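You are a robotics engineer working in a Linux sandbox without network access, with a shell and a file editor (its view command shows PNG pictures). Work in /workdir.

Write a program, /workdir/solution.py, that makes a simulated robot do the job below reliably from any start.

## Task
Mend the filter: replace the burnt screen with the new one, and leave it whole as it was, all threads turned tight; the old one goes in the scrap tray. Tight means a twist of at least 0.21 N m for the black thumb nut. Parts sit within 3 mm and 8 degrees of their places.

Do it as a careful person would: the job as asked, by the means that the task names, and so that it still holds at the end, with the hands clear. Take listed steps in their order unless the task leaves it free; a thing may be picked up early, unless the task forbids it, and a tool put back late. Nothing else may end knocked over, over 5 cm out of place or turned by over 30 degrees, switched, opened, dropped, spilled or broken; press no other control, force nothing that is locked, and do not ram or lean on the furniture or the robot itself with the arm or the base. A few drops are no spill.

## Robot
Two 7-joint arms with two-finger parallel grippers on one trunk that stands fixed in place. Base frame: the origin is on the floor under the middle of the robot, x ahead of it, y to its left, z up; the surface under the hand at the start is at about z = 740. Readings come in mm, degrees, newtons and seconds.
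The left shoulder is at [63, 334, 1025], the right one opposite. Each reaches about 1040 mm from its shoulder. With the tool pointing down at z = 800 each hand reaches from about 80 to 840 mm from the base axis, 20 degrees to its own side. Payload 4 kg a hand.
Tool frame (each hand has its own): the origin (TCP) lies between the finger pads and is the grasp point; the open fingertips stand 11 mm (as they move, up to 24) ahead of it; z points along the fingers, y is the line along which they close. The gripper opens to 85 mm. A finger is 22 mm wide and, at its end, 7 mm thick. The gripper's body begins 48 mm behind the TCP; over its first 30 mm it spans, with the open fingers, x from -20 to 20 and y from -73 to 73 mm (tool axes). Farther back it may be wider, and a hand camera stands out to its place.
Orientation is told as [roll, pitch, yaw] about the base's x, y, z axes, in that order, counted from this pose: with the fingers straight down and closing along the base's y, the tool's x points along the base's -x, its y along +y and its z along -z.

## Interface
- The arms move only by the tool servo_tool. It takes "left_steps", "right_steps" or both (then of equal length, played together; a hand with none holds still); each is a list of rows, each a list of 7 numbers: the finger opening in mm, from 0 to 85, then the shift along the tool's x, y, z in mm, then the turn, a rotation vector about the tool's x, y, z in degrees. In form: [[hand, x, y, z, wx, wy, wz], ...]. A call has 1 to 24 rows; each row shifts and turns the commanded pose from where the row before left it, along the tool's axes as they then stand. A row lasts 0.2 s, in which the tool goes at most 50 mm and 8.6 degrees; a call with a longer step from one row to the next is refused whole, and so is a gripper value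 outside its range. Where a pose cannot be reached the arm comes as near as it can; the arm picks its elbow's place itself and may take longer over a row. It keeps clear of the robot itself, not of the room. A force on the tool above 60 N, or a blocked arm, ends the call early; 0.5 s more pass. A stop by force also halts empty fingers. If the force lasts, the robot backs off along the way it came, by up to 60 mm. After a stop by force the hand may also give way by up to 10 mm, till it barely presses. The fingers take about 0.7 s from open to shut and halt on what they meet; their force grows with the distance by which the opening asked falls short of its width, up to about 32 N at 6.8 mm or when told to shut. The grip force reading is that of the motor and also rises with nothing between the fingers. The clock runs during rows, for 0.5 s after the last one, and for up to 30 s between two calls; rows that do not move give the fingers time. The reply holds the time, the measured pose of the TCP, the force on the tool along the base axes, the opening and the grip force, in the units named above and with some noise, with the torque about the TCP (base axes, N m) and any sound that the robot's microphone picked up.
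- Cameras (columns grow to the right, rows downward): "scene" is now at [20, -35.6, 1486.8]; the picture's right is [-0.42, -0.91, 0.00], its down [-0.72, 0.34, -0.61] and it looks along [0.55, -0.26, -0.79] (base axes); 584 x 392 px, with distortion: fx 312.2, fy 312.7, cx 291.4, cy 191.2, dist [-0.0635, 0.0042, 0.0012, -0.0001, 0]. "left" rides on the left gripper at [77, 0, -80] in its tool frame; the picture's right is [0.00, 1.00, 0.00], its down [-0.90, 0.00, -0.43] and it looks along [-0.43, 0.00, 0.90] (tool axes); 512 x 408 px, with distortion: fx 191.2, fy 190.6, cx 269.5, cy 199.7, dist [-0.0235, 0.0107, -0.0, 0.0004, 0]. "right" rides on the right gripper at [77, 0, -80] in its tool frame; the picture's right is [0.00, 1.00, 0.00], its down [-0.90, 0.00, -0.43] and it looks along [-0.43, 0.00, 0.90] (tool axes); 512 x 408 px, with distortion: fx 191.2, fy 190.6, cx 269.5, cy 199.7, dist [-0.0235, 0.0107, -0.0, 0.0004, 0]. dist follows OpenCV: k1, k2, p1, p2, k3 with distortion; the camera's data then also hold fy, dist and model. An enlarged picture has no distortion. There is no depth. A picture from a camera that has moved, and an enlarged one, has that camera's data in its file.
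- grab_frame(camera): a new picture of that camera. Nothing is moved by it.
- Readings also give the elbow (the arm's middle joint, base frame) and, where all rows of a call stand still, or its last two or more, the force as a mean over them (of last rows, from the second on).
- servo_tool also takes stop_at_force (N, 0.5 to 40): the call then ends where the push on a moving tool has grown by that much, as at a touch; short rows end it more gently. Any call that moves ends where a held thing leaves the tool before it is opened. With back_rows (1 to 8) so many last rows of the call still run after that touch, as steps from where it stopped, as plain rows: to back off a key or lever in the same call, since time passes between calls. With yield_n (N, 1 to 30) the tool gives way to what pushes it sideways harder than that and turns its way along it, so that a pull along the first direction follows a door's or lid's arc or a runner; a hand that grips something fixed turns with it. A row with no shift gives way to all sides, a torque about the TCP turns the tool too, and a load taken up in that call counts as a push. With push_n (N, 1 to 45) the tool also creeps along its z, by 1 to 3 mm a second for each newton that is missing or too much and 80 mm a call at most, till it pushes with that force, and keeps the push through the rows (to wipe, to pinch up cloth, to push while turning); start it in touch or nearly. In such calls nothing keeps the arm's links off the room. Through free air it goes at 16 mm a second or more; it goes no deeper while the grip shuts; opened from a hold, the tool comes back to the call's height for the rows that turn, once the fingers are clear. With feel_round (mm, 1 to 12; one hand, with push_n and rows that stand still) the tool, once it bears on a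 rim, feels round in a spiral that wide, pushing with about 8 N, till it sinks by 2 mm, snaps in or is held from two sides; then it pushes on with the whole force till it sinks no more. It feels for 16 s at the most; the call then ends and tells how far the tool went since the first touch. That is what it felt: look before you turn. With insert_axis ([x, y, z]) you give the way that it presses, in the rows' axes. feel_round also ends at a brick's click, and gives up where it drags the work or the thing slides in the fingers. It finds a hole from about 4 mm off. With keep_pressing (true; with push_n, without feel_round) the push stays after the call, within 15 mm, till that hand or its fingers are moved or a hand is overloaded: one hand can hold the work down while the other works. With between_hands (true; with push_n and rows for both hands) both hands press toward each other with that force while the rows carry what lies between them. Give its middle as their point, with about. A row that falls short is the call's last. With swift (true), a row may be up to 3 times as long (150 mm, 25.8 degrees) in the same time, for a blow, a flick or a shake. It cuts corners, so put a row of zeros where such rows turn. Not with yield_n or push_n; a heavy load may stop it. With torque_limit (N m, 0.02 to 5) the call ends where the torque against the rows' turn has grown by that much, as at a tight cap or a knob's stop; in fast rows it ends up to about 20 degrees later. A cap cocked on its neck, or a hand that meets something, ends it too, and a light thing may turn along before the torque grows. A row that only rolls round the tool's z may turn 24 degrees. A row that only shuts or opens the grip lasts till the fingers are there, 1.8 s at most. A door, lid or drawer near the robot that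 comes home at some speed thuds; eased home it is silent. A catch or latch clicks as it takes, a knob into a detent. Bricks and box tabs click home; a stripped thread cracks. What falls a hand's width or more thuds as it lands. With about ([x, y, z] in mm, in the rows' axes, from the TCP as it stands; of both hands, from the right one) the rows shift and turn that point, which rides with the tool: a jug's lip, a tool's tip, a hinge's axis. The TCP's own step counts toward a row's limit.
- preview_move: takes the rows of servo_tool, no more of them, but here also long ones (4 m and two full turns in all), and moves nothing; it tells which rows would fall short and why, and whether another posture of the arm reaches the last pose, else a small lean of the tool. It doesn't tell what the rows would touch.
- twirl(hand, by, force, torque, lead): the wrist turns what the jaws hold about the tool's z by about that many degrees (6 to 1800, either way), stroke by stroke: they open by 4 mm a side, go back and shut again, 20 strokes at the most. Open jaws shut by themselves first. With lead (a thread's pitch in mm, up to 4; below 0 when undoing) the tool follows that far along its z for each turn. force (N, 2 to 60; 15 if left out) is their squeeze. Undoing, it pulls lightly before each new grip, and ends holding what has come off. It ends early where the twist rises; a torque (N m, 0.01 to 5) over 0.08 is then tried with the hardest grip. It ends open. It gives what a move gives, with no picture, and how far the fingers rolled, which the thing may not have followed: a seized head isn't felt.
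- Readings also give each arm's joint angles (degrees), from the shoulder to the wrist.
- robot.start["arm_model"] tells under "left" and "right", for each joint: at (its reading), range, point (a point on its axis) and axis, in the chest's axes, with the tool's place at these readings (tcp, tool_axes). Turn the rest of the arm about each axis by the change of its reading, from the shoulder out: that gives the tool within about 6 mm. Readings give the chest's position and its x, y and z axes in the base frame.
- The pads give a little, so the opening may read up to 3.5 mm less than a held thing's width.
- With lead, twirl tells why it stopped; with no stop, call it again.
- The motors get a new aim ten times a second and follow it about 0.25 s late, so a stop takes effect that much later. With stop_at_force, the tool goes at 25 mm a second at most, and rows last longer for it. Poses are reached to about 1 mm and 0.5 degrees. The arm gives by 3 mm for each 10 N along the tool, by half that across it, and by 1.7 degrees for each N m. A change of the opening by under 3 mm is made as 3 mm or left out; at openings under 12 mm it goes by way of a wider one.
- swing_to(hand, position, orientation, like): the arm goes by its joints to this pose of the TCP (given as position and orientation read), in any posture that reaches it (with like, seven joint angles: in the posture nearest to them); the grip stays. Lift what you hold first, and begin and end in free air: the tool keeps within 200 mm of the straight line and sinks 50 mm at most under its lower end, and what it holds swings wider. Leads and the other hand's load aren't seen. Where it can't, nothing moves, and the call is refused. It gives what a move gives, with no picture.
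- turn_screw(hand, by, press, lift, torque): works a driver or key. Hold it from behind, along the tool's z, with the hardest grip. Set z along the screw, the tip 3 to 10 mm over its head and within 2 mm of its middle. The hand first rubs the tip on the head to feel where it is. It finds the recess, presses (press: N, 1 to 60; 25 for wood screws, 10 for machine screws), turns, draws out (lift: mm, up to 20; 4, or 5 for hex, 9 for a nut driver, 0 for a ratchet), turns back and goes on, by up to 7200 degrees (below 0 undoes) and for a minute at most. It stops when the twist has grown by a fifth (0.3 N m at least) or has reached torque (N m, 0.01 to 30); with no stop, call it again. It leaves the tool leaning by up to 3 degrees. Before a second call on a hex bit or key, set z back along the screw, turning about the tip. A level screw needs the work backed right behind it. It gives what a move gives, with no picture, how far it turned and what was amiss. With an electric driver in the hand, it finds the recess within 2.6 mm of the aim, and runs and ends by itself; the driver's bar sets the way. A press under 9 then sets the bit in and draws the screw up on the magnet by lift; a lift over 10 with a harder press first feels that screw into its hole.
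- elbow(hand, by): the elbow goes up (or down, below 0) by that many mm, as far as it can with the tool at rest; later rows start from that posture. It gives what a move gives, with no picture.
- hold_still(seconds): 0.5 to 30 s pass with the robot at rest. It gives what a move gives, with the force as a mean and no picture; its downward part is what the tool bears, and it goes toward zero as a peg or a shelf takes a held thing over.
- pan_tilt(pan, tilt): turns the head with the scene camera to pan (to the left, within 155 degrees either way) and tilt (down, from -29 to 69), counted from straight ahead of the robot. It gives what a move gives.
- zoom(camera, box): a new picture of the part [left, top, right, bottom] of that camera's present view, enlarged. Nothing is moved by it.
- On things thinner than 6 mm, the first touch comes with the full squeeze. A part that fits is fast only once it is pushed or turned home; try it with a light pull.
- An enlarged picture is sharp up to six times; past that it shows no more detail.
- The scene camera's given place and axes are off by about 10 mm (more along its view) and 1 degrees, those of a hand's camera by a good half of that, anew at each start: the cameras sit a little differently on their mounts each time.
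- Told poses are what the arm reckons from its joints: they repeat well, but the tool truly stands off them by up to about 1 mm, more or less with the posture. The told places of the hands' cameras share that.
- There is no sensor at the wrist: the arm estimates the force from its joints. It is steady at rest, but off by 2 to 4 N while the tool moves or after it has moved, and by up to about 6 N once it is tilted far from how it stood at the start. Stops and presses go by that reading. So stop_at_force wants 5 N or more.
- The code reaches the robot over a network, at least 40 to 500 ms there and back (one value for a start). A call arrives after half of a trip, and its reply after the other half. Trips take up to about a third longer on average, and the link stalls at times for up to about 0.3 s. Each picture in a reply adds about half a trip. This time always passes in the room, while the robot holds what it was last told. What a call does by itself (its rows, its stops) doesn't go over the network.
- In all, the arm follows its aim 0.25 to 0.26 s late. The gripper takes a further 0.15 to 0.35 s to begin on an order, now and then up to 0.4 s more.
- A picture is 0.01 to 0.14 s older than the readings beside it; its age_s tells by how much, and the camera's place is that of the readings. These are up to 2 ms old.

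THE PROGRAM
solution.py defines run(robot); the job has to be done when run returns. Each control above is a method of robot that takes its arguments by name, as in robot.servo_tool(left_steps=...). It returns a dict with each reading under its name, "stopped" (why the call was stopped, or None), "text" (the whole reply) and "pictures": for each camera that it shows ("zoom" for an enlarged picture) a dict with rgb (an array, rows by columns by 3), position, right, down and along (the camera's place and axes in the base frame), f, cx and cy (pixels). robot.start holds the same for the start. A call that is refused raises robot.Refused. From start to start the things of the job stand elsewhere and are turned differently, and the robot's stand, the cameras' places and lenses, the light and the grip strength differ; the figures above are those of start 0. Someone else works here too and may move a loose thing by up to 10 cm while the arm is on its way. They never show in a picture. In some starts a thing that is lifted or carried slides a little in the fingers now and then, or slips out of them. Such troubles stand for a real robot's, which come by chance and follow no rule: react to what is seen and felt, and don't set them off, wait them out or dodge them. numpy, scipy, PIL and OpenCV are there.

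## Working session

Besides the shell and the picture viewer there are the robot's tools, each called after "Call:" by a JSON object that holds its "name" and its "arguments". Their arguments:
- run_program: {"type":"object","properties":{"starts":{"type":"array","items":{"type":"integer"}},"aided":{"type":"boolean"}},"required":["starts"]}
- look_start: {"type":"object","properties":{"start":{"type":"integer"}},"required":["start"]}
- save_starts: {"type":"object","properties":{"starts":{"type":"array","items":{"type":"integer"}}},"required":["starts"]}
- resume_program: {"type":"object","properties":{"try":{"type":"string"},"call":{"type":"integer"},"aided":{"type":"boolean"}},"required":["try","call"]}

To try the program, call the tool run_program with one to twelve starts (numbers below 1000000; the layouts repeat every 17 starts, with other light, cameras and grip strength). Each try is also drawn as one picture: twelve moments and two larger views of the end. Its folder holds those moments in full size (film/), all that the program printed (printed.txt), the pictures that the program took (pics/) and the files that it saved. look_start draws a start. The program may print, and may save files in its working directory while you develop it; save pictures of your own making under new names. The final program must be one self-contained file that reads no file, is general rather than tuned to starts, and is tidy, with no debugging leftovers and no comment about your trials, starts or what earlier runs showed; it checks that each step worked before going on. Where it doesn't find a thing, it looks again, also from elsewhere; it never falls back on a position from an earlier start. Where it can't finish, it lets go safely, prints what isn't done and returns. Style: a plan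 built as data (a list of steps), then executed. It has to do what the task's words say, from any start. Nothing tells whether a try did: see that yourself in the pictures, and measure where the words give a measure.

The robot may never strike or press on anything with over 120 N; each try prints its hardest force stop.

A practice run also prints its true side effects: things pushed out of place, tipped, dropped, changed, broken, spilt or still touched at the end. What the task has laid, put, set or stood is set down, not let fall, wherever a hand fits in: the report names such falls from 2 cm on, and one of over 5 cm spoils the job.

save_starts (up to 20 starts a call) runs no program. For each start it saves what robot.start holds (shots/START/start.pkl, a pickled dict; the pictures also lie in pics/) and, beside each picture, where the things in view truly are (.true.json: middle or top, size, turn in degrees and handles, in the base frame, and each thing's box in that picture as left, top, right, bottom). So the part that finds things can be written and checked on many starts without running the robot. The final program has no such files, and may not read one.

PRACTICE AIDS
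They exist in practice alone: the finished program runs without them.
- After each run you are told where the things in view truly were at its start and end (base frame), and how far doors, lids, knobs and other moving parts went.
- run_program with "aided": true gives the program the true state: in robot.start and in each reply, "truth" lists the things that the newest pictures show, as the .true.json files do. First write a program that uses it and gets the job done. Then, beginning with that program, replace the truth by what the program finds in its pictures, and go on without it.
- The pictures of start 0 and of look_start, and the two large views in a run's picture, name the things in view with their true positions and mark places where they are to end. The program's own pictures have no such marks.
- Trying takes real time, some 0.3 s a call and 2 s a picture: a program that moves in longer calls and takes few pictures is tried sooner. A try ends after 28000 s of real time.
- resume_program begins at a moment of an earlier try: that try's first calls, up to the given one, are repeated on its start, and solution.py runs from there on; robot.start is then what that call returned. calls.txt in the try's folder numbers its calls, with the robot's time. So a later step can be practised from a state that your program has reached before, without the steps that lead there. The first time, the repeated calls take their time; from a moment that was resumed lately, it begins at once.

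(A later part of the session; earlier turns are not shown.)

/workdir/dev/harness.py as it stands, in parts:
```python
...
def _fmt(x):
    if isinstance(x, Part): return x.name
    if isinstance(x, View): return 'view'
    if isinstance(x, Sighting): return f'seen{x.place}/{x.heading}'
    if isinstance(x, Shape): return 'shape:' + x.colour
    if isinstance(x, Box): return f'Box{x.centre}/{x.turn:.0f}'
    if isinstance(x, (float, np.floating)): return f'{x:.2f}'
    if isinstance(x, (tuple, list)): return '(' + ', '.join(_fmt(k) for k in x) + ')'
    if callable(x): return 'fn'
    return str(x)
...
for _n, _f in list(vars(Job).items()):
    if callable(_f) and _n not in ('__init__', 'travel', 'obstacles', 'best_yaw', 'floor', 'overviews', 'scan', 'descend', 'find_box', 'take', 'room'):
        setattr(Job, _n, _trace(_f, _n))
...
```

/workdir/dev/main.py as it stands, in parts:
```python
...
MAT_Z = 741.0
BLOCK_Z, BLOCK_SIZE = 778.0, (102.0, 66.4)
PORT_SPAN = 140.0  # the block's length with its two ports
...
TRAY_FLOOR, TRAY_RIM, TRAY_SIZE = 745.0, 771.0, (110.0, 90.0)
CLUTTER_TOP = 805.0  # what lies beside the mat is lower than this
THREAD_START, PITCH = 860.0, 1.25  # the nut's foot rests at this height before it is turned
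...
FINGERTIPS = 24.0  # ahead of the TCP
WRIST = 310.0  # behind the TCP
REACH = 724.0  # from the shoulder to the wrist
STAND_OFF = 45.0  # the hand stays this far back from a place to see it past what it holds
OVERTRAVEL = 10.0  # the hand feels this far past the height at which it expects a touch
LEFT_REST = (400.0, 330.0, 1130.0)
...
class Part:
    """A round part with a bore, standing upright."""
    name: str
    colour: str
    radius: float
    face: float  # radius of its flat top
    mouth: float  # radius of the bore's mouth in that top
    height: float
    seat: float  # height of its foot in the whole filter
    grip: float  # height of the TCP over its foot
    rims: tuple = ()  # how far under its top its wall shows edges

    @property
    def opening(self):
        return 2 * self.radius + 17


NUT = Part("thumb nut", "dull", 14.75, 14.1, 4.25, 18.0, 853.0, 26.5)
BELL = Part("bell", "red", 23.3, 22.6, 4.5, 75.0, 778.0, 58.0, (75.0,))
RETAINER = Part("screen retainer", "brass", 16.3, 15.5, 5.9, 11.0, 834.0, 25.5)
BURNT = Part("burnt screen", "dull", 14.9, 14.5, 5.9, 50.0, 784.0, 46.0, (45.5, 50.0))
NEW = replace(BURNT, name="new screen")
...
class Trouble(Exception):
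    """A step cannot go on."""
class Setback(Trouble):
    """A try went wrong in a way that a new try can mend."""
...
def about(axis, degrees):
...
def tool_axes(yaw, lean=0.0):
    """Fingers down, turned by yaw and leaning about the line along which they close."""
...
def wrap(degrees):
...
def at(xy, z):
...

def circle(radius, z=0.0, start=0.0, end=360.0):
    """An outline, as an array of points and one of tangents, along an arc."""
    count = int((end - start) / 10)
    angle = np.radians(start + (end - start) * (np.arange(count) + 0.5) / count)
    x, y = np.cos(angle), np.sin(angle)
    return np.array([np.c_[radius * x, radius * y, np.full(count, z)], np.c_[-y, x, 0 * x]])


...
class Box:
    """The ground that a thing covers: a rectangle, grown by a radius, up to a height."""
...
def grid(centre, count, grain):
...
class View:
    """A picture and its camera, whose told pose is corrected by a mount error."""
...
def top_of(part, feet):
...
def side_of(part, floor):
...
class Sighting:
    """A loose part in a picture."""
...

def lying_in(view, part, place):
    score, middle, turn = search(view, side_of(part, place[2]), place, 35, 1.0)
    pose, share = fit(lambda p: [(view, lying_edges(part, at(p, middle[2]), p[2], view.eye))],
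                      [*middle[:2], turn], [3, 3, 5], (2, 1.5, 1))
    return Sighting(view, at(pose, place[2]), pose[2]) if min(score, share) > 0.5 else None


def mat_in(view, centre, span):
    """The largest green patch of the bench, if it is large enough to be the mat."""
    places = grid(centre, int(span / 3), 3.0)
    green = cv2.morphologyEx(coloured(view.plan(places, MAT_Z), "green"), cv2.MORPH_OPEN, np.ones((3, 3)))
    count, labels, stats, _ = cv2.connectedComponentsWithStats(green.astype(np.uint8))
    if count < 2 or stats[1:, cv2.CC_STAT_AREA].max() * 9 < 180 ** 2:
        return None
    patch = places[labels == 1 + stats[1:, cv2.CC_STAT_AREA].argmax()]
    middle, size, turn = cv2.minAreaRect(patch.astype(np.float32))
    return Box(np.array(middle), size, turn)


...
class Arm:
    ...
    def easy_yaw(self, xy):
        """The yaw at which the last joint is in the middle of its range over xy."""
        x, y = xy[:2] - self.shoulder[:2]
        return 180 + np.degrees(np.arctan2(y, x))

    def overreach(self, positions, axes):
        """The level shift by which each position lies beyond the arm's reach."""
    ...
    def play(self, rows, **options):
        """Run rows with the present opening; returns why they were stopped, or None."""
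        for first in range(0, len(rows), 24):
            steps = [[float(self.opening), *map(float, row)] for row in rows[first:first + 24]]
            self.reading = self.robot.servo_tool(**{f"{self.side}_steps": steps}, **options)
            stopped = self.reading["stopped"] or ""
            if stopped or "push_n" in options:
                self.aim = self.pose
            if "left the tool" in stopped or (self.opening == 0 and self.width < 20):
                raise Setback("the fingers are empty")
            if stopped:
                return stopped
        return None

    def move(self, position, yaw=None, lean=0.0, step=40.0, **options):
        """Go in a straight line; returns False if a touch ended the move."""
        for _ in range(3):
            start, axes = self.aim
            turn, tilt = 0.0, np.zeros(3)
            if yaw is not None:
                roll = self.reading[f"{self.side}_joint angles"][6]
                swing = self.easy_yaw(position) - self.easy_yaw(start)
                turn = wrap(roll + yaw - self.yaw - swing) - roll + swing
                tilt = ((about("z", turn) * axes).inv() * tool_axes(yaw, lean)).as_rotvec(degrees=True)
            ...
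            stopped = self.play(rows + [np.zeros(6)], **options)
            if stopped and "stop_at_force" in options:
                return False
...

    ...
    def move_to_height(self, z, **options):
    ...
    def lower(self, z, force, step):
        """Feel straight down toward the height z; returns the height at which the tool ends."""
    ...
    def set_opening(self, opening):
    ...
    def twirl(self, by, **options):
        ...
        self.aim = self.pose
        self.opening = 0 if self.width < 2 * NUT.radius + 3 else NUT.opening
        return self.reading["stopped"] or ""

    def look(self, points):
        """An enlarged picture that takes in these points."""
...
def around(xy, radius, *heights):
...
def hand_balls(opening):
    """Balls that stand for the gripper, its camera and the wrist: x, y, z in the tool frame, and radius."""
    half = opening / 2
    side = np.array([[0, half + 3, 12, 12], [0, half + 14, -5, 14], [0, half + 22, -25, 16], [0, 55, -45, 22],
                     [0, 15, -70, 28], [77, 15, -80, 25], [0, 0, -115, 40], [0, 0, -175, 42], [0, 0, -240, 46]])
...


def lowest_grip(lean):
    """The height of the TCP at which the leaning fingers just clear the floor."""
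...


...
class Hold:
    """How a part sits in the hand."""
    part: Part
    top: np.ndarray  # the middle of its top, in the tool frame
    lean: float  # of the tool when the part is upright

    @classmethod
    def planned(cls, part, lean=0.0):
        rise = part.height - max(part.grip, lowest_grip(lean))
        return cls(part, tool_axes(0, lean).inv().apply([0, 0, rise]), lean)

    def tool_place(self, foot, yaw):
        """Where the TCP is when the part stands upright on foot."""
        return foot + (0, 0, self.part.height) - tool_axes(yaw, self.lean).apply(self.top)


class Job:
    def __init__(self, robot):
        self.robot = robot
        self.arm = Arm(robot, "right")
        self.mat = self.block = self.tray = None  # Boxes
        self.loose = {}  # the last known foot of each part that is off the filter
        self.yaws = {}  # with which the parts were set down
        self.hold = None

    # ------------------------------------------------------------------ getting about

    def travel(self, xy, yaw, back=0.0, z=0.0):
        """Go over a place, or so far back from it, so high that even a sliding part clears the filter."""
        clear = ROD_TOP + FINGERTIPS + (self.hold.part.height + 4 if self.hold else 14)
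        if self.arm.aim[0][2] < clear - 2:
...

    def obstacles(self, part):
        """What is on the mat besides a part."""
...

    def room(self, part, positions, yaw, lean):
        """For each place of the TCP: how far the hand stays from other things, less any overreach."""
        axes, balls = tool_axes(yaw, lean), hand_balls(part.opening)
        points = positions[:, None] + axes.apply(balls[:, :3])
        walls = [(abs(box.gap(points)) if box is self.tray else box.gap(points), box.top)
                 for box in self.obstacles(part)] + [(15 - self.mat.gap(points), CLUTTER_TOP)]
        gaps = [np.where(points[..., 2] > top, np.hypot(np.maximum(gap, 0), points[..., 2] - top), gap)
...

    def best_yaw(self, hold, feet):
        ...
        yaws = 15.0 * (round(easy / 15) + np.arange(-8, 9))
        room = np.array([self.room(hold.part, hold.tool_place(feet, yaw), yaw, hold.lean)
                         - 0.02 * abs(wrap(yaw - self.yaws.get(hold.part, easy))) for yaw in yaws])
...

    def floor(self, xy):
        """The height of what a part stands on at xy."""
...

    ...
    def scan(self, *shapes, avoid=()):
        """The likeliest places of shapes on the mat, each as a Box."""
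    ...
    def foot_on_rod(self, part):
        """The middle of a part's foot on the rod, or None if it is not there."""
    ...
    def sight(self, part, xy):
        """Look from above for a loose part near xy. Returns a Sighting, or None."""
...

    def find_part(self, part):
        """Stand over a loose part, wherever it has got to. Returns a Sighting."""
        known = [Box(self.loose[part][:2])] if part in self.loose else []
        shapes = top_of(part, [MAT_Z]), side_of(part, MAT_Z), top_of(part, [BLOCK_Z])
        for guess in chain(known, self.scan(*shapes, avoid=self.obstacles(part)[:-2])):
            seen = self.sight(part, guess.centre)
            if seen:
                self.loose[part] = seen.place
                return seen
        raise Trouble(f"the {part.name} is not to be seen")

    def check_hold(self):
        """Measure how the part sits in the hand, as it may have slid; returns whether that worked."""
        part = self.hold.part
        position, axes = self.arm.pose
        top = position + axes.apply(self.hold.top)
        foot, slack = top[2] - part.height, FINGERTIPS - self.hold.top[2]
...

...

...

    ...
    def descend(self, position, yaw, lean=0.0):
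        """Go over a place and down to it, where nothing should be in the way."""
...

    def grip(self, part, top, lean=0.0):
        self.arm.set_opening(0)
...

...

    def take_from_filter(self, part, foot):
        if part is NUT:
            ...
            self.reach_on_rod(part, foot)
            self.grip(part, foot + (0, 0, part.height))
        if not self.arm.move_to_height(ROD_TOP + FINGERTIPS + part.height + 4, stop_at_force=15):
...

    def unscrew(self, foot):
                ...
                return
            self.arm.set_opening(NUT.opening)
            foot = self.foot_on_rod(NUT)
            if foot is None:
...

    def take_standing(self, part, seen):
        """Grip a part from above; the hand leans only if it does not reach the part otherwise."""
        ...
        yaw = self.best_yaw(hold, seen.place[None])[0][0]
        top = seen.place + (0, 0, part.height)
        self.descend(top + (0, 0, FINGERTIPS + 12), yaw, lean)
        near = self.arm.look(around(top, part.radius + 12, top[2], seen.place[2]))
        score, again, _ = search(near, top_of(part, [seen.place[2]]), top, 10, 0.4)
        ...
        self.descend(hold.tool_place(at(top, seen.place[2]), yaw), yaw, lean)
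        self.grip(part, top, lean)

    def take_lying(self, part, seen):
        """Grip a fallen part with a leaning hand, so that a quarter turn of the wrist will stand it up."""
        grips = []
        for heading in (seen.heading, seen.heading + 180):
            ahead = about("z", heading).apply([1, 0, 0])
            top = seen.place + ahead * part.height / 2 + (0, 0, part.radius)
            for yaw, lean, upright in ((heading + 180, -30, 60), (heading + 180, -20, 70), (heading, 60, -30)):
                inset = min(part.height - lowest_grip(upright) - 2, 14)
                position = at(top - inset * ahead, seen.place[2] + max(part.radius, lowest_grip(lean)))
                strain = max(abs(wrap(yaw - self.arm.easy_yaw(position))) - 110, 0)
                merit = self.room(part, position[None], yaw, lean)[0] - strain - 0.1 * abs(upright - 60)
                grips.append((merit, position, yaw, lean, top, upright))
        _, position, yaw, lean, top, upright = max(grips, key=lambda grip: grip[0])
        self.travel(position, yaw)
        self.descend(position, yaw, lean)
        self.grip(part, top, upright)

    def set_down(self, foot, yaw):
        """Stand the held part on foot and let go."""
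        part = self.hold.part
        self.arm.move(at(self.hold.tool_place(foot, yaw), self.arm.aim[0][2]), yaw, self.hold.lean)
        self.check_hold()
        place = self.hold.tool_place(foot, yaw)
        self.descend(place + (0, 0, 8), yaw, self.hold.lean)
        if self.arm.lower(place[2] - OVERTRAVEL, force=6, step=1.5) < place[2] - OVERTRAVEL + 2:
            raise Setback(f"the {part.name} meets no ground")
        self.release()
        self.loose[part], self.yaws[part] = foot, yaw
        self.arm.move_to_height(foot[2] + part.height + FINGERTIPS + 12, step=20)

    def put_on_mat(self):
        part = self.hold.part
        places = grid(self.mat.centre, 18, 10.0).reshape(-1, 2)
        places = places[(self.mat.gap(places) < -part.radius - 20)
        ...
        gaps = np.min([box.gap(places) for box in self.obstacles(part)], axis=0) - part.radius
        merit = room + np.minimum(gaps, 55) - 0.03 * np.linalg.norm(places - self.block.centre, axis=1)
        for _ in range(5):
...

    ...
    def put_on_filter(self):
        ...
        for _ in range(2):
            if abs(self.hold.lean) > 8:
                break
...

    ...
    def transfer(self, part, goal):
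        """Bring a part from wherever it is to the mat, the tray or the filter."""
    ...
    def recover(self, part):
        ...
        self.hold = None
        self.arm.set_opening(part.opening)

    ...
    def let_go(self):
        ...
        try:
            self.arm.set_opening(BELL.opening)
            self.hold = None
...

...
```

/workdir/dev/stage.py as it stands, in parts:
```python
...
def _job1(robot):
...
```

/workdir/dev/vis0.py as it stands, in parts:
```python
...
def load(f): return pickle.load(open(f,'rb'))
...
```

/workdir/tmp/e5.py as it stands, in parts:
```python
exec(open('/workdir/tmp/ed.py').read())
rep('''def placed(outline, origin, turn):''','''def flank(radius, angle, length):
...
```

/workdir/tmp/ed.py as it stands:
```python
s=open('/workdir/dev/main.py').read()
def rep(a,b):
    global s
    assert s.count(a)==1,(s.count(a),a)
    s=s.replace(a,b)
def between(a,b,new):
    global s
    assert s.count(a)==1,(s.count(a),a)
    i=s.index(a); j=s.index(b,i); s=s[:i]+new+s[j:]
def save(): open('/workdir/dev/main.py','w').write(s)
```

View /workdir/tmp/m.png

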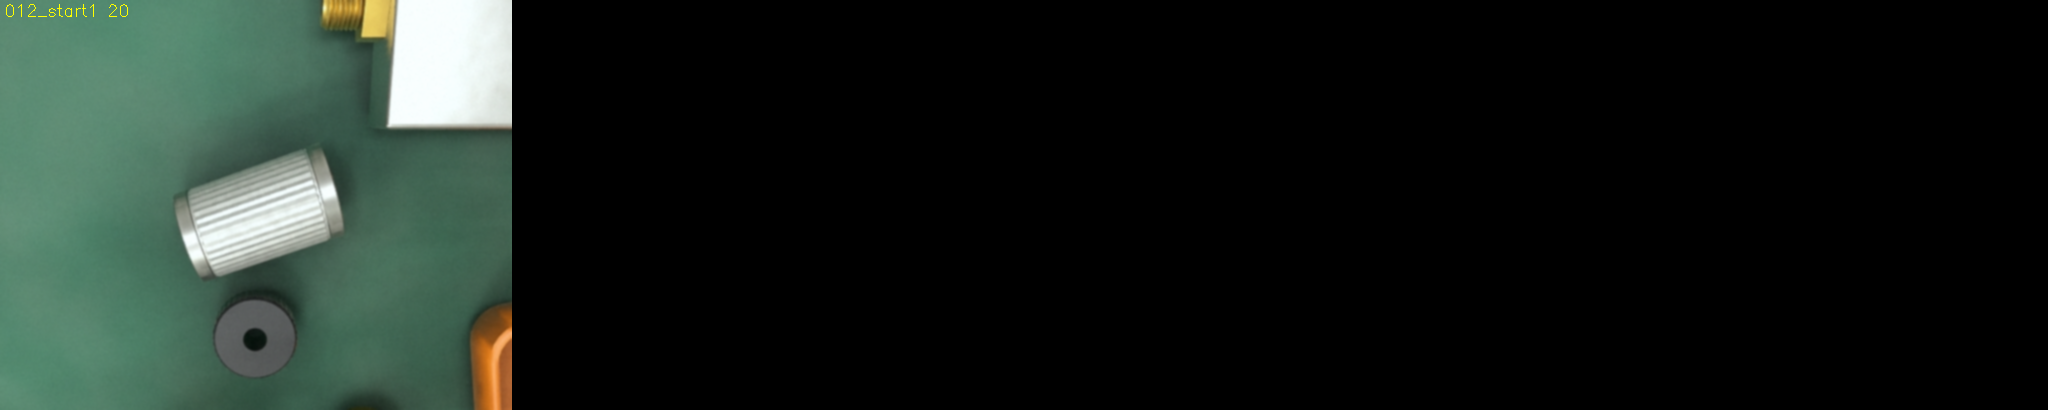

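```bash
cd /workdir && cat > tmp/e6.py <<'E'
exec(open('/workdir/tmp/ed.py').read())
between('''
    @property
    def opening(self):
        return 2 * self.radius + 17
''','''

NUT = Part(''','')
between('''    top: np.ndarray  # the middle of its top, in the tool frame''','''class Job:''','''    top: np.ndarray  # the middle of its top, in the tool frame
    lean: float = 0.0  # of the tool when the part is upright
    by_ends: float = 0.0  # if it lies across the fingers: 1 or -1, the side of the tool's y that its foot is on

    @classmethod
    def planned(cls, part, lean=0.0):
        rise = part.height - max(part.grip, lowest_grip(lean))
        return cls(part, tool_axes(0, lean).inv().apply([0, 0, rise]), lean)

    @property
    def width(self):
        return self.part.height if self.by_ends else 2 * self.part.radius

    @property
    def height(self):
        return 2 * self.part.radius if self.by_ends else self.part.height

    @property
    def opening(self):
        return min(self.width + 2 * FINGER_GAP, 85.0)

    def tool_place(self, foot, yaw):
        """Where the TCP is when the part rests on foot."""
        return foot + (0, 0, self.height) - tool_axes(yaw, self.lean).apply(self.top)


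''')
rep('''WRIST = 310.0''','''FINGER_GAP = 8.5  # between each open finger and the part
WRIST = 310.0''')
rep('''        self.opening = 0 if self.width < 2 * NUT.radius + 3 else NUT.opening''','''        self.opening = 0 if self.width < 2 * NUT.radius + 3 else self.width''')
between('''    side = np.array([[0, half + 3, 12, 12]''','''def lowest_grip''','''    finger = [[-5, half + 4, 16, 7], [5, half + 4, 16, 7], [0, half + 14, -5, 14], [0, half + 22, -25, 16]]
    side = np.array(finger + [[0, 55, -45, 22], [0, 15, -70, 28], [77, 15, -80, 25]])
    middle = [[0, 0, -115, 40], [0, 0, -175, 42], [0, 0, -240, 46], [0, 0, -WRIST, 60]]
    return np.vstack([side, side * (1, -1, 1, 1), middle])


''')
rep('''    def room(self, part, positions, yaw, lean):''','''    def room(self, hold, positions, yaw, lean):''')
rep('''hand_balls(part.opening)''','''hand_balls(hold.opening)''')
rep('''for box in self.obstacles(part)] + [(15''','''for box in self.obstacles(hold.part)] + [(15''')
rep('''self.room(hold.part, hold.tool_place''','''self.room(hold, hold.tool_place''')
between('''    def find_part(self, part):''','''    def check_hold(self):''','''    def find_part(self, part):
        """Stand over a loose part, wherever it has got to. Returns a Sighting."""
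        last = self.loose.get(part, self.block.centre)[:2]
        shapes = top_of(part, [MAT_Z]), side_of(part, MAT_Z), top_of(part, [BLOCK_Z])
        for guess in chain([Box(last)], self.scan(*shapes, avoid=self.other_parts(part))):
            seen = self.sight(part, guess.centre)
            if not seen:
                continue
            self.loose[part] = seen.place
            if seen.heading is not None:  # a part falls with its top away from where its foot was
                seen.heading += 180 * (toward(seen.heading)[:2] @ (seen.place[:2] - last) < 0)
                self.loose[part] = seen.place - FOOT_HINT * toward(seen.heading)
            return seen
        raise Trouble(f"the {part.name} is not to be seen")

''')
rep('''OVERTRAVEL = ''','''FOOT_HINT = 8.0  # a lying part's place is noted this far from its middle toward its foot
OVERTRAVEL = ''')
between('''    def obstacles(self, part):''','''    def room(''','''    def other_parts(self, part):
        return [Box(foot[:2], radius=other.radius, top=foot[2] + other.height)
                for other, foot in self.loose.items() if other is not part]

    def obstacles(self, part):
        """What is on the mat besides a part."""
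        stack = Box(self.block.centre, radius=BELL.radius, top=THREAD_START + NUT.height)
        return self.other_parts(part) + [stack, replace(self.block, size=(PORT_SPAN, BLOCK_SIZE[1])), self.tray]

''')
rep('''def circle(radius''','''def toward(heading):
    return about("z", heading).apply([1, 0, 0])


def circle(radius''')
between('''    def grip(self, part, top, lean=0.0):''','''    def take_from_filter(''','''    def grip(self, hold, top):
        self.arm.set_opening(0)
        if abs(self.arm.width - hold.width) > 4:
            raise Setback(f"what the fingers hold is not the {hold.part.name}")
        position, axes = self.arm.pose
        self.hold = replace(hold, top=axes.inv().apply(top - position) * (1, 0, 1))

    def release(self):
        self.arm.set_opening(self.hold.opening)
        self.hold = None

    def reach_on_rod(self, part, foot):
        self.arm.opening = Hold.planned(part).opening
        self.descend(foot + (0, 0, part.grip), self.arm.easy_yaw(foot))

    def take(self, part):
        foot = None if part in self.loose else self.foot_on_rod(part)
        if foot is not None:
            return self.take_from_filter(part, foot)
        seen = self.find_part(part)
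        return self.take_standing(part, seen) if seen.heading is None else self.take_lying(part, seen)

''')
rep('''            self.grip(part, foot + (0, 0, part.height))''','''            self.grip(Hold.planned(part), foot + (0, 0, part.height))''')
rep('''            self.arm.set_opening(NUT.opening)
            foot = self.foot_on_rod(NUT)''','''            self.arm.set_opening(Hold.planned(NUT).opening)
            foot = self.foot_on_rod(NUT)''')
rep('''            self.arm.set_opening(NUT.opening)
''','''            self.arm.set_opening(Hold.planned(NUT).opening)
''')
rep('''self.arm.set_opening(BELL.opening)''','''self.arm.set_opening(85.0)''')
rep('''self.arm.set_opening(part.opening)''','''self.arm.set_opening(max(self.arm.opening, Hold.planned(part).opening))''')
rep('''        top = seen.place + (0, 0, part.height)
''','''        top = seen.place + (0, 0, part.height)
        self.arm.opening = hold.opening
''')
rep('''        self.grip(part, top, lean)
''','''        self.grip(hold, top)
''')
between('''    def take_lying(self, part, seen):''','''    def set_down(self''','''    def take_lying(self, part, seen):
        """Grip a fallen part with a leaning hand, so that a quarter turn of the wrist will stand it up.

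        Where there is no room for that, grip it by its ends, to lay it on free ground first.
        """
        grips, ahead, floor = [], toward(seen.heading), seen.place[2]
        for turn, lean, upright, cost in ((180, -30, 60, 0), (180, -20, 70, 2), (0, 60, -30, 1)):
            top = seen.place + ahead * part.height / 2 + (0, 0, part.radius)
            inset = min(part.height - lowest_grip(upright) - 2, 14)
            grips.append((Hold(part, top, upright), top - inset * ahead, seen.heading + turn, lean, cost))
        for side in (-1, 1):
            top = seen.place + (0, 0, 2 * part.radius)
            grips.append((Hold(part, top, by_ends=side), top, seen.heading + 90 * side, 0, 4))

        def position(grip):
            return at(grip[1], floor + max(part.radius, lowest_grip(grip[3])))

        def merit(grip):
            hold, _, yaw, lean, cost = grip
            strain = max(abs(wrap(yaw - self.arm.easy_yaw(seen.place))) - 110, 0)
            return min(self.room(hold, position(grip)[None], yaw, lean)[0], 5) - strain - cost

        hold, _, yaw, lean, _ = best = max(grips, key=merit)
        self.arm.opening = hold.opening
        self.travel(seen.place, yaw)
        self.descend(position(best), yaw, lean)
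        self.grip(hold, hold.top)

''')
between('''    def set_down(self''','''    def put_on_mat(self):''','''    def set_down(self, foot, yaw):
        """Let the held part down on foot, and let go."""
        self.arm.move(at(self.hold.tool_place(foot, yaw), self.arm.aim[0][2]), yaw, self.hold.lean)
        if not self.hold.by_ends:
            self.check_hold()
        hold = self.hold
        place = hold.tool_place(foot, yaw)
        self.descend(place + (0, 0, 8), yaw, hold.lean)
        if self.arm.lower(place[2] - OVERTRAVEL, force=6, step=1.5) < place[2] - OVERTRAVEL + 2:
            raise Setback(f"the {hold.part.name} meets no ground")
        self.release()
        self.loose[hold.part] = foot + FOOT_HINT * hold.by_ends * toward(yaw + 90)
        self.yaws[hold.part] = yaw
        self.arm.move_to_height(foot[2] + hold.height + FINGERTIPS + 12, step=20)

''')
rep('''            if abs(self.hold.lean) > 8:''','''            if self.hold.by_ends or abs(self.hold.lean) > 8:''')
rep('''def lying_in(view, part, place):
''','''def lying_in(view, part, place):
    if part.height < part.radius:
        return None
''')
save()
E
python tmp/e6.py; sed -i "s/'take', 'room')/'take', 'room', 'other_parts')/; s/^    if isinstance(x, Shape)/    if isinstance(x, Hold): return f'hold({x.part.name},{x.top},{x.lean:.1f},{x.by_ends})'\n    if isinstance(x, Shape)/" dev/harness.py
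cat > dev/t1.py <<'E'
def _run(robot):
    job = _job1(robot)
    job.transfer(NEW, 'filter')
    _S['truth'].clear(); job.arm.look(around(job.block.centre, 80, 780))
E
cat dev/main.py dev/harness.py dev/stage.py dev/t1.py > solution.py; python -c "import solution"; python -m pyflakes dev/main.py 2>&1 | head
```

```text
python3.13: No module named pyflakes
```

Call:
{"name": "resume_program", "arguments": {"try": "011_start1", "call": 126, "aided": true}}

```text
start 1: the program ran to its end; ended at 737 s after 153 calls; force stops 0; side effects: none; picture: runs/013_start1/film.png
truly, at the start (base frame, mm): glue filter base middle [716.0, -238.0, 804.0], turned -105.0 degrees; new screen middle [673.0, -42.0, 766.0], turned -82.0 degrees; filter bell middle [716.0, -238.0, 815.0], turned -105.0 degrees; black thumb nut middle [716.0, -238.0, 862.0], turned -105.0 degrees; scrap tray top [579.0, -256.0, 745.0], turned -93.0 degrees; yellow port cap middle [535.0, -375.0, 749.0], turned -90.0 degrees; yellow port cap middle [535.0, -430.0, 749.0], turned -90.0 degrees; yellow port cap middle [590.0, -375.0, 749.0], turned -90.0 degrees; yellow port cap middle [590.0, -430.0, 749.0], turned -90.0 degrees; scrap tray middle [579.0, -256.0, 756.0], turned -93.0 degrees; tub middle [590.0, 170.0, 765.0], turned -90.0 degrees; glue manifold middle [715.0, -405.0, 763.0], turned 180.0 degrees; towel middle [806.0, 153.0, 758.0], its own corners [[789.0, 156.0, 741.0], [780.0, 84.0, 743.0], [758.0, 94.0, 749.0], [826.0, 267.0, 741.0]], 24% lying open
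truly, at the end (base frame, mm): glue filter base middle [716.0, -238.0, 804.0], turned -105.0 degrees; new screen middle [650.0, -25.0, 755.0], turned -105.0 degrees; screen retainer middle [581.0, -155.0, 746.0], turned -38.0 degrees; filter bell middle [561.0, -76.0, 778.0], turned -98.0 degrees; black thumb nut middle [640.0, -126.0, 750.0], turned -128.0 degrees; burnt screen middle [579.0, -255.0, 770.0], turned -68.0 degrees; scrap tray top [579.0, -256.0, 745.0], turned -93.0 degrees; tub middle [590.0, 170.0, 765.0], turned -90.0 degrees; towel middle [806.0, 153.0, 758.0], its own corners [[789.0, 156.0, 741.0], [780.0, 84.0, 743.0], [758.0, 94.0, 749.0], [826.0, 267.0, 741.0]], 24% lying open; scrap tray middle [579.0, -256.0, 756.0], turned -93.0 degrees; test record slip middle [525.0, 440.0, 881.0], its own corners [[475.0, 474.0, 880.0], [475.0, 406.0, 881.0], [575.0, 406.0, 880.0], [575.0, 474.0, 880.0]], 100% lying open; test record slip middle [529.0, 512.0, 881.0], its own corners [[479.0, 546.0, 880.0], [479.0, 478.0, 880.0], [579.0, 478.0, 880.0], [579.0, 546.0, 880.0]], 100% lying open; rubber stamp middle [640.0, 455.0, 918.0], turned -90.0 degrees; yellow port cap middle [590.0, -375.0, 749.0], turned -90.0 degrees; yellow port cap middle [535.0, -375.0, 749.0], turned -90.0 degrees; test record slip middle [525.0, 584.0, 881.0], its own corners [[475.0, 618.0, 880.0], [475.0, 550.0, 880.0], [575.0, 550.0, 880.0], [575.0, 618.0, 880.0]], 100% lying open
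Traceback (most recent call last):
  File "solution.py", line 1099, in run
    try: _run(_Proxy(robot))
         ~~~~^^^^^^^^^^^^^^^
  File "solution.py", line 1122, in _run
    job.transfer(NEW, 'filter')
    ~~~~~~~~~~~~^^^^^^^^^^^^^^^
  File "solution.py", line 1053, in w
    try: r = fn(*a, **k)
             ~~^^^^^^^^^
  File "solution.py", line 965, in transfer
    raise Trouble(f"the {part.name} could not be brought to the {goal}")
<run_path>.Trouble: the new screen could not be brought to the filter
```

```bash
cd /workdir && awk '/take_lying/{f=1} f' runs/013_start1/log.txt | grep -v "< search\|< fit\|> sight\|< sight\|> release\|> find_\|< find_filter" | sed 's/servo_tool//; s/stop_at_force/saf/' | cut -c1-170 | head -75
```

```text
 418.3 #20   > take_lying new screen, seen[ 679.73 -137.66  741.  ]/273.60000735192216
 419.8 #21    .  {} [679.2, -137.5, 905.3] [0.0, 0.1, -176.3] F [1.4, 0.2, -2.3] w 67.6 j [47.2, -5.4, 79.3, -10.9]   
 420.8 #22    .  {} [679.2, -137.2, 905.3] [0.0, 0.0, -176.4] F [1.5, 0.8, -1.6] w 67.6 j [47.1, -5.5, 79.4, -11.0]   
 427.1 #23    .  {'saf': 9} [679.9, -137.6, 766.4] [0.0, 0.0, -176.4] F [0.2, 0.3, 1.2] w 67.6 j [56.2, -5.9, 62.3, -10.4]   
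 427.1 #23    > grip hold(new screen,[ 679.73 -137.66  770.8 ],0.0,-1), [ 679.73 -137.66  770.8 ]
 429.0 #24     .  {} [679.8, -137.6, 766.5] [0.1, 0.0, -176.4] F [1.0, 0.1, 0.3] w 50.2 j [56.2, -5.9, 62.2, -10.4]   
 429.0 #24    < hold [-0.08  0.   -4.3 ]
 429.0 #24   > put_on_filter 
 429.0 #24    > put_on_mat 
 431.5 #25     .  {} [679.9, -137.4, 944.9] [0.1, 0.0, -176.4] F [0.3, -0.3, -1.5] w 50.2 j [41.7, -4.9, 85.7, -11.5]   
 435.4 #26     .  {} [654.9, 13.9, 944.3] [-0.1, 0.1, 74.8] F [1.4, 0.3, -1.8] w 50.2 j [20.2, -19.2, 97.9, -131.2]   
 435.4 #27     T new [655.0, 14.0, 934.0] yaw 41.0 tilt 90 foot 919.0
 435.4 #27     > set_down [650.  -25.5 741. ], 75.00
 436.6 #28      .  {} [649.4, -25.2, 944.4] [-0.1, 0.2, 74.8] F [-0.3, 1.0, -1.5] w 50.2 j [35.5, -19.5, 90.3, -125.4]   
 437.6 #29      .  {} [649.6, -25.4, 945.3] [-0.1, 0.1, 74.8] F [0.1, 1.0, -1.6] w 50.2 j [35.4, -19.5, 90.4, -125.4]   
 445.2 #30      .  {'saf': 9} [649.7, -25.3, 773.6] [0.1, 0.0, 75.2] F [1.2, -0.2, -2.1] w 50.2 j [51.1, -21.3, 67.7, -121.7]   
 447.3 #31      .  {'saf': 6} [649.7, -25.4, 768.5] [0.0, -0.1, 75.2] F [1.4, -0.3, 0.2] w 50.2 j [51.4, -21.4, 67.1, -121.6] TOUCH  
 448.4 #32       .  {} [649.7, -25.4, 768.4] [0.0, -0.1, 75.2] F [1.3, -0.3, -0.1] w 67.6 j [51.4, -21.4, 67.1, -121.6]   
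 449.6 #33      .  {} [649.3, -25.8, 807.1] [0.0, -0.1, 75.2] F [1.0, 0.6, 0.1] w 67.6 j [50.1, -20.7, 71.0, -122.1]   
 449.6 #33   ! put_on_filter Setback the new screen needs a new grip
 449.6 #33   > recover new screen
 450.4 #34    .  {} [649.2, -25.7, 806.8] [0.0, -0.1, 75.2] F [0.9, 0.6, 0.0] w 67.6 j [50.1, -20.7, 71.1, -122.1]   
 452.0 #35     .  {} [650.0, -26.1, 905.3] [0.0, -0.1, 75.2] F [0.3, -1.7, -1.2] w 67.6 j [41.4, -19.4, 83.8, -124.0]   
 457.4 #36     .  {} [646.5, -70.8, 904.7] [-0.3, -0.2, -105.0] F [-0.7, -1.0, -2.6] w 67.6 j [48.6, 9.8, 78.9, 46.5]   
 457.4 #37     T new [649.0, -28.0, 756.0] yaw 75.0 tilt 90 foot 738.0
 457.4 #37   < find_part  -> seen[649.05 -28.44 741.  ]/165.2674518313169
 457.4 #37   > take_lying new screen, seen[649.05 -28.44 741.  ]/165.2674518313169
 458.8 #38    .  {} [649.1, -29.0, 904.2] [-0.3, -0.2, -104.7] F [1.8, 0.5, -1.6] w 67.6 j [40.5, 9.8, 83.1, 44.4]   
 459.8 #39    .  {} [649.6, -28.3, 904.3] [-0.3, -0.1, -104.7] F [1.3, -0.7, -1.3] w 67.6 j [40.4, 9.8, 83.1, 44.3]   
 466.1 #40    .  {'saf': 9} [648.8, -28.3, 767.3] [-0.1, 0.1, -104.6] F [0.7, -0.9, 0.4] w 67.6 j [51.2, 10.8, 65.2, 43.1]   
 466.1 #40    > grip hold(new screen,[649.05 -28.44 770.8 ],0.0,1), [649.05 -28.44 770.8 ]
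 467.9 #41     .  {} [649.2, -28.3, 767.7] [0.0, 0.2, -104.7] F [0.4, -1.2, 2.8] w 50.2 j [51.2, 10.8, 65.1, 43.1]   
 467.9 #41    < hold [-0.16 -0.   -3.1 ]
 467.9 #41   > put_on_filter 
 467.9 #41    > put_on_mat 
 470.4 #42     .  {} [648.6, -28.3, 944.7] [-0.1, 0.1, -104.6] F [0.7, -0.8, -1.8] w 50.2 j [35.8, 9.6, 88.6, 44.8]   
 475.8 #43     .  {} [655.4, 13.2, 944.9] [-0.1, -0.1, 75.1] F [-0.5, 1.4, -2.9] w 50.2 j [20.8, -11.4, 96.9, -132.3]   
 475.8 #44     T new [655.0, 13.0, 933.0] yaw -105.0 tilt 90 foot 915.0
 475.8 #44     > set_down [650.  -25.5 741. ], 75.00
 477.0 #45      .  {} [649.4, -25.3, 945.1] [-0.1, 0.0, 75.2] F [0.8, 0.7, -0.8] w 50.2 j [35.4, -10.6, 89.2, -128.2]   
 478.0 #46      .  {} [649.5, -25.4, 945.9] [-0.1, 0.0, 74.7] F [0.9, -0.3, -1.3] w 50.2 j [35.4, -10.7, 89.3, -128.6]   
 485.6 #47      .  {'saf': 9} [649.9, -26.4, 775.4] [-0.1, 0.0, 74.7] F [0.1, -1.9, -0.3] w 50.2 j [51.1, -12.0, 66.4, -126.5]   
 488.1 #48      .  {'saf': 6} [650.4, -26.3, 767.3] [-0.1, 0.0, 74.7] F [-0.1, -0.8, 0.2] w 50.2 j [51.2, -12.2, 65.6, -126.5] TOUCH  
 489.5 #49       .  {} [650.4, -26.3, 767.3] [-0.1, 0.0, 74.7] F [-0.3, -0.9, -0.4] w 67.6 j [51.2, -12.2, 65.6, -126.5]   
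 490.6 #50      .  {} [650.0, -25.6, 807.0] [-0.1, -0.1, 74.7] F [-1.3, -0.7, -0.4] w 67.6 j [49.7, -11.9, 69.8, -126.8]   
 490.6 #50   ! put_on_filter Setback the new screen needs a new grip
 490.6 #50   > recover new screen
 491.4 #51    .  {} [650.0, -25.8, 806.7] [-0.1, 0.0, 74.7] F [-1.3, -0.9, -0.6] w 67.6 j [49.7, -11.9, 69.9, -126.8]   
 493.0 #52     .  {} [649.9, -25.6, 905.2] [-0.1, -0.1, 74.7] F [-0.5, 0.6, -0.9] w 67.6 j [41.3, -11.4, 82.8, -127.8]   
 498.4 #53     .  {} [631.1, -66.6, 904.6] [0.2, 0.1, -104.8] F [-0.6, -0.5, -0.1] w 67.6 j [53.8, 17.5, 76.5, 41.2]   
 498.4 #54     T new [651.0, -26.0, 756.0] yaw -106.0 tilt 90 foot 738.0
 498.4 #54   < find_part  -> seen[650.55 -26.28 741.  ]/344.5899398051758
 498.4 #54   > take_lying new screen, seen[650.55 -26.28 741.  ]/344.5899398051758
 499.8 #55    .  {} [649.8, -26.3, 905.5] [0.0, -0.1, -105.3] F [2.4, -0.5, -1.9] w 67.6 j [40.0, 17.5, 83.8, 40.5]   
 500.8 #56    .  {} [650.4, -26.5, 904.2] [-0.1, -0.1, -105.3] F [1.8, -0.8, 0.3] w 67.6 j [39.9, 17.5, 83.7, 40.5]   
 507.1 #57    .  {'saf': 9} [650.2, -26.4, 766.3] [-0.1, -0.1, -105.3] F [0.8, 1.7, 1.2] w 67.6 j [50.0, 20.7, 66.9, 37.6]   
 507.1 #57    > grip hold(new screen,[650.55 -26.28 770.8 ],0.0,-1), [650.55 -26.28 770.8 ]
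 508.9 #58     .  {} [650.3, -26.4, 766.7] [0.0, -0.1, -105.3] F [0.1, 1.2, 1.6] w 50.2 j [50.1, 20.7, 66.9, 37.6]   
 508.9 #58    < hold [ 0.17  0.   -4.1 ]
 508.9 #58   > put_on_filter 
 508.9 #58    > put_on_mat 
 511.4 #59     .  {} [650.0, -25.9, 944.2] [-0.1, -0.1, -105.3] F [0.2, -0.5, -3.1] w 50.2 j [34.0, 18.1, 90.2, 41.2]   
 516.8 #60     .  {} [654.9, 14.4, 945.2] [0.0, 0.1, 75.4] F [2.6, 1.0, -1.1] w 50.2 j [19.4, -3.0, 97.5, -134.0]   
 516.8 #61     T new [655.0, 14.0, 932.0] yaw 75.0 tilt 90 foot 914.0
 516.8 #61     > set_down [650.  -25.5 741. ], 75.00
 518.0 #62      .  {} [649.7, -25.3, 944.8] [0.0, 0.1, 74.9] F [1.2, 0.3, -0.9] w 50.2 j [34.5, -0.5, 89.3, -132.1]   
 519.0 #63      .  {} [649.7, -25.2, 944.7] [0.0, 0.1, 74.9] F [1.1, 0.3, -0.5] w 50.2 j [34.4, -0.5, 89.4, -132.1]   
 526.6 #64      .  {'saf': 9} [650.3, -25.2, 774.7] [0.0, 0.1, 74.9] F [1.1, 0.2, 0.2] w 50.2 j [50.2, -1.4, 66.2, -131.6]   
 529.5 #65      .  {'saf': 6} [650.3, -25.3, 768.2] [0.0, 0.1, 74.9] F [1.8, -0.6, -2.5] w 50.2 j [50.4, -1.6, 65.6, -131.5] TOUCH  
 530.8 #66       .  {} [650.3, -25.3, 768.2] [0.0, 0.1, 74.9] F [2.3, -0.2, -3.3] w 67.6 j [50.4, -1.6, 65.6, -131.5]   
 532.0 #67      .  {} [650.4, -25.5, 806.6] [0.0, 0.1, 74.9] F [2.7, -1.8, -2.0] w 67.6 j [48.8, -1.8, 69.7, -131.5]   
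 532.0 #67   ! put_on_filter Setback the new screen needs a new grip
 532.0 #67   > recover new screen
 532.8 #68    .  {} [650.3, -25.5, 806.3] [0.0, 0.1, 74.9] F [2.7, -1.7, -2.0] w 67.6 j [48.8, -1.8, 69.8, -131.5]   
 534.4 #69     .  {} [650.3, -25.3, 905.4] [0.0, 0.1, 74.9] F [1.7, 2.2, 0.6] w 67.6 j [40.4, -2.2, 82.8, -131.4]   
```

```bash
cd /workdir && cat > tmp/e7.py <<'E'
exec(open('/workdir/tmp/ed.py').read())
rep('''class Job:''','''def lying_grip(part, places, heading, lean):
    """The grip from which a quarter turn of the wrist stands a lying part up: Hold, TCP places and yaw."""
    upright, yaw = (lean + 90, heading + 180) if lean < 0 else (lean - 90, heading)
    inset = min(part.height - lowest_grip(upright) - 2, 14)
    top = toward(heading) * part.height / 2 + (0, 0, part.radius)
    position = at(top - toward(heading) * inset, max(part.radius, lowest_grip(lean)))
    return Hold(part, tool_axes(yaw, lean).inv().apply(top - position), upright), places + position, yaw


def end_grip(part, places, heading, side):
    """The grip on a lying part's ends: Hold, TCP places and yaw."""
    height = lowest_grip(0) + 1
    hold = Hold(part, np.array([0, 0, height - 2 * part.radius]), by_ends=side)
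    return hold, places + (0, 0, height), heading + 90 * side


class Job:''')
between('''    def room(self, hold''','''    def floor(self, xy):''','''    def room(self, hold, positions, yaw, lean=0.0):
        """For each place of the TCP: how far the hand stays from other things, less any strain on the arm."""
        axes, balls = tool_axes(yaw, lean), hand_balls(hold.opening)
        points = positions[:, None] + axes.apply(balls[:, :3])
        open_ground = Box(self.mat.centre - (200, 0), np.add(self.mat.size, (400, 0)), radius=20)
        walls = [(abs(box.gap(points)) if box is self.tray else box.gap(points), box.top)
                 for box in self.obstacles(hold.part)] + [(-open_ground.gap(points), CLUTTER_TOP)]
        gaps = [np.where(points[..., 2] > top, np.hypot(np.maximum(gap, 0), points[..., 2] - top), gap)
                for gap, top in walls]
        room = np.minimum((np.min(gaps, axis=0) - balls[:, 3]).min(1), 25)
        twist = np.maximum(abs(wrap(yaw - self.arm.easy_yaw(positions))) - 120, 0)
        return room - 5 * (twist + np.linalg.norm(self.arm.overreach(positions, axes), axis=1))

    def best_yaw(self, hold, feet):
        """For each place of a part's foot: the roomiest yaw to hold it with, and that room."""
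        def room(yaw):
            now = self.room(hold, hold.tool_place(feet, yaw), yaw, hold.lean)
            if hold.by_ends:
                heading = yaw - 90 * hold.by_ends
                later = [self.room(*lying_grip(hold.part, feet, heading, lean), lean) for lean in LYING_LEANS]
                now = np.minimum(now, np.max(later, axis=0))
            return now - 0.02 * abs(wrap(yaw - self.yaws.get(hold.part, self.arm.easy_yaw(feet))))

        yaws = np.arange(0.0, 360.0, 15.0)
        rooms = np.array([room(yaw) for yaw in yaws])
        return yaws[rooms.argmax(0)], rooms.max(0)

''')
rep('''        x, y = xy[:2] - self.shoulder[:2]
''','''        x, y = (xy[..., :2] - self.shoulder[:2]).T
''')
rep('''FOOT_HINT = ''','''LYING_LEANS = (-30.0, 60.0, -20.0)  # of the hand as it grips a lying part, the handiest first
FOOT_HINT = ''')
between('''    def take_lying(self, part, seen):''','''    def set_down(self''','''    def take_lying(self, part, seen):
        """Grip a fallen part so as to stand it up or, for want of room, to lay it on free ground first."""
        grips = [(*lying_grip(part, seen.place[None], seen.heading, lean), lean) for lean in LYING_LEANS]
        grips += [(*end_grip(part, seen.place[None], seen.heading, side), 0.0) for side in (-1, 1)]
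        hold, (position,), yaw, lean = max(grips, key=lambda grip: min(self.room(*grip)[0], 2))
        self.arm.opening = hold.opening
        self.travel(seen.place, yaw)
        self.descend(position, yaw, lean)
        self.grip(hold, position + tool_axes(yaw, lean).apply(hold.top))

''')
rep('''CLUTTER_TOP = 805.0''','''CLUTTER_TOP = 795.0''')
rep('''        merit = room + np.minimum(gaps, 55) - 0.03''','''        merit = room + 4 * np.minimum(room - 5, 0) + np.minimum(gaps, 55) - 0.03''')
rep('''    middle, size, turn = cv2.minAreaRect(patch.astype(np.float32))
    return Box(np.array(middle), size, turn)''','''    low, high = patch.min(0), patch.max(0)
    return Box((low + high) / 2, tuple(high - low))''')
save()
E
python tmp/e7.py; cat > tmp/pk.py <<'E'
import sys,json,pickle,types,glob,time,numpy as np
sys.path.insert(0,'/workdir/dev'); from main import *
np.set_printoptions(precision=0,suppress=True,linewidth=200)
for st in range(17):
    start=pickle.load(open(f'/workdir/shots/{st}/start.pkl','rb')); j=Job(types.SimpleNamespace(start=start))
    T={}
    for f in glob.glob(f'/workdir/shots/{st}/pics/*.true.json'):
        d=json.load(open(f)); d=d if isinstance(d,list) else d.get('things',d)
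        for t in d:
            if 'centre' in t: T[t['name']]=t
    j.mat=mat_in(View(start['pictures']['scene']),np.array([600.,-100.]),500)
    b,t,n=T['glue filter base'],T['scrap tray'],T['new screen']
    j.block=Box(np.array(b['centre'][:2]),BLOCK_SIZE,b['yaw'],top=BLOCK_Z); j.tray=Box(np.array(t['centre'][:2]),TRAY_SIZE,t['yaw'],top=TRAY_RIM); j.loose[NEW]=at(n['centre'],741)
    def spot(hold):
        part=hold.part
        places = grid(j.mat.centre, 18, 10.0).reshape(-1, 2)
        places = places[(j.mat.gap(places) < -part.radius - 20)& (np.linalg.norm(places - j.arm.shoulder[:2], axis=1) < REACH - 60)]
        feet = np.c_[places, np.full(len(places), MAT_Z)]
        yaws, room = j.best_yaw(hold, feet)
        gaps = np.min([box.gap(places) for box in j.obstacles(part)], axis=0) - part.radius
        merit = room + 4*np.minimum(room-5,0) + np.minimum(gaps, 55) - 0.03 * np.linalg.norm(places - j.block.centre, axis=1)
        i=merit.argmax(); return feet[i],yaws[i],room[i],gaps[i]
    out=f'{st} mat {np.array(j.mat.size)} new {j.best_yaw(Hold.planned(NEW),j.loose[NEW][None])[1][0]:.0f} park'
    for p in (NUT,BELL,RETAINER):
        f,y,r,g=spot(Hold.planned(p)); j.loose[p]=f; j.yaws[p]=y; out+=f' {r:.0f}/{g:.0f}'
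    j.loose[BURNT]=at(j.tray.centre,745); out+=f' tray {j.best_yaw(Hold.planned(BURNT),j.loose[BURNT][None])[1][0]:.0f}'
    t0=time.time()
    for p in (NEW,BELL):
        out+=' | '+p.name[:3]
        for h in [lying_grip(p,0,0,l)[0] for l in LYING_LEANS]+[end_grip(p,np.zeros(3),0,1)[0]]:
            f,y,r,g=spot(h); out+=f' {r:.0f}/{g:.0f}'
    print(out,round(time.time()-t0,1))
E
python tmp/pk.py
```

```text
0 mat [354. 354.] new 25 park 25/58 25/56 25/58 tray 19 | new 25/58 21/56 22/54 17/62 | bel 25/54 24/56 21/54 18/45 3.1
1 mat [348. 348.] new 24 park 25/59 25/57 16/33 tray 18 | new 9/29 6/30 7/30 2/27 | bel 25/51 25/51 25/51 23/51 1.8
2 mat [357. 360.] new 25 park 25/56 25/60 25/50 tray 19 | new 24/63 24/56 17/58 17/51 | bel 25/60 24/60 25/59 25/62 3.0
3 mat [360. 357.] new 25 park 24/55 25/56 24/59 tray 18 | new 25/62 22/54 25/61 24/61 | bel 25/56 24/56 25/56 25/63 3.3
4 mat [354. 357.] new 24 park 25/68 25/48 23/44 tray 16 | new 21/63 24/51 14/55 8/56 | bel 25/48 23/48 25/48 19/48 3.2
5 mat [363. 354.] new 25 park 25/57 25/56 23/48 tray 19 | new 19/55 23/60 17/55 6/41 | bel 25/56 24/56 25/56 24/56 2.8
6 mat [360. 360.] new 25 park 25/57 25/55 19/47 tray 20 | new 22/55 23/55 20/55 9/48 | bel 25/55 24/55 25/55 18/80 3.3
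7 mat [366. 363.] new 24 park 25/61 25/58 22/41 tray 19 | new 9/42 23/48 9/42 7/42 | bel 25/61 25/61 25/61 24/61 2.6
8 mat [366. 375.] new 24 park 25/66 25/55 23/58 tray 19 | new 25/62 25/56 25/62 24/56 | bel 25/57 24/57 25/57 24/57 3.2
9 mat [360. 360.] new 25 park 24/57 25/58 21/43 tray 18 | new 19/71 13/69 14/64 9/51 | bel 25/58 25/63 25/58 25/58 2.5
10 mat [360. 360.] new 25 park 25/55 25/57 24/63 tray 18 | new 24/65 9/70 25/65 21/65 | bel 25/57 25/57 25/57 25/58 2.5
11 mat [351. 348.] new 25 park 25/58 25/59 23/59 tray 18 | new 20/54 22/54 20/51 7/54 | bel 25/59 24/58 25/59 25/67 3.1
12 mat [363. 366.] new 24 park 25/57 24/60 24/45 tray 18 | new 19/29 17/29 17/30 6/30 | bel 23/60 24/60 21/60 11/50 1.8
13 mat [360. 360.] new 25 park 25/55 25/58 24/55 tray 19 | new 15/92 23/82 10/53 13/54 | bel 25/55 24/55 25/55 25/53 2.7
14 mat [360. 360.] new 25 park 25/60 25/57 25/56 tray 18 | new 25/56 23/56 25/65 21/69 | bel 25/57 24/56 25/69 16/96 3.1
15 mat [369. 369.] new 25 park 25/58 24/55 25/60 tray 18 | new 24/56 24/56 22/65 17/58 | bel 21/55 22/55 13/55 5/55 2.9
16 mat [354. 357.] new 25 park 25/56 25/54 23/47 tray 18 | new 15/57 17/53 8/56 12/62 | bel 25/54 24/54 25/54 24/51 2.8
```

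```bash
cd /workdir && cat > tmp/e8.py <<'E'
exec(open('/workdir/tmp/ed.py').read())
rep('''max(grips, key=lambda grip: min(self.room(*grip)[0], 2))''','''max(grips, key=lambda grip: min(self.room(*grip)[0], 1 if grip[0].by_ends else 8))''')
save()
E
python tmp/e8.py; cat dev/main.py dev/harness.py dev/stage.py dev/t1.py > solution.py; python -c "import solution"
cat > tmp/lg.sh <<'E'
awk "/$2/{f=1} f" /workdir/runs/$1/log.txt | grep -v "< search\|< fit\|> sight\|< sight\|> release\|> find_\|< find_filter\|> put_on\|> grip" | sed 's/servo_tool//; s/stop_at_force/saf/; s/  */ /g' | cut -c1-150 | head -${3:-60}
E
```

```text
(no output)
```

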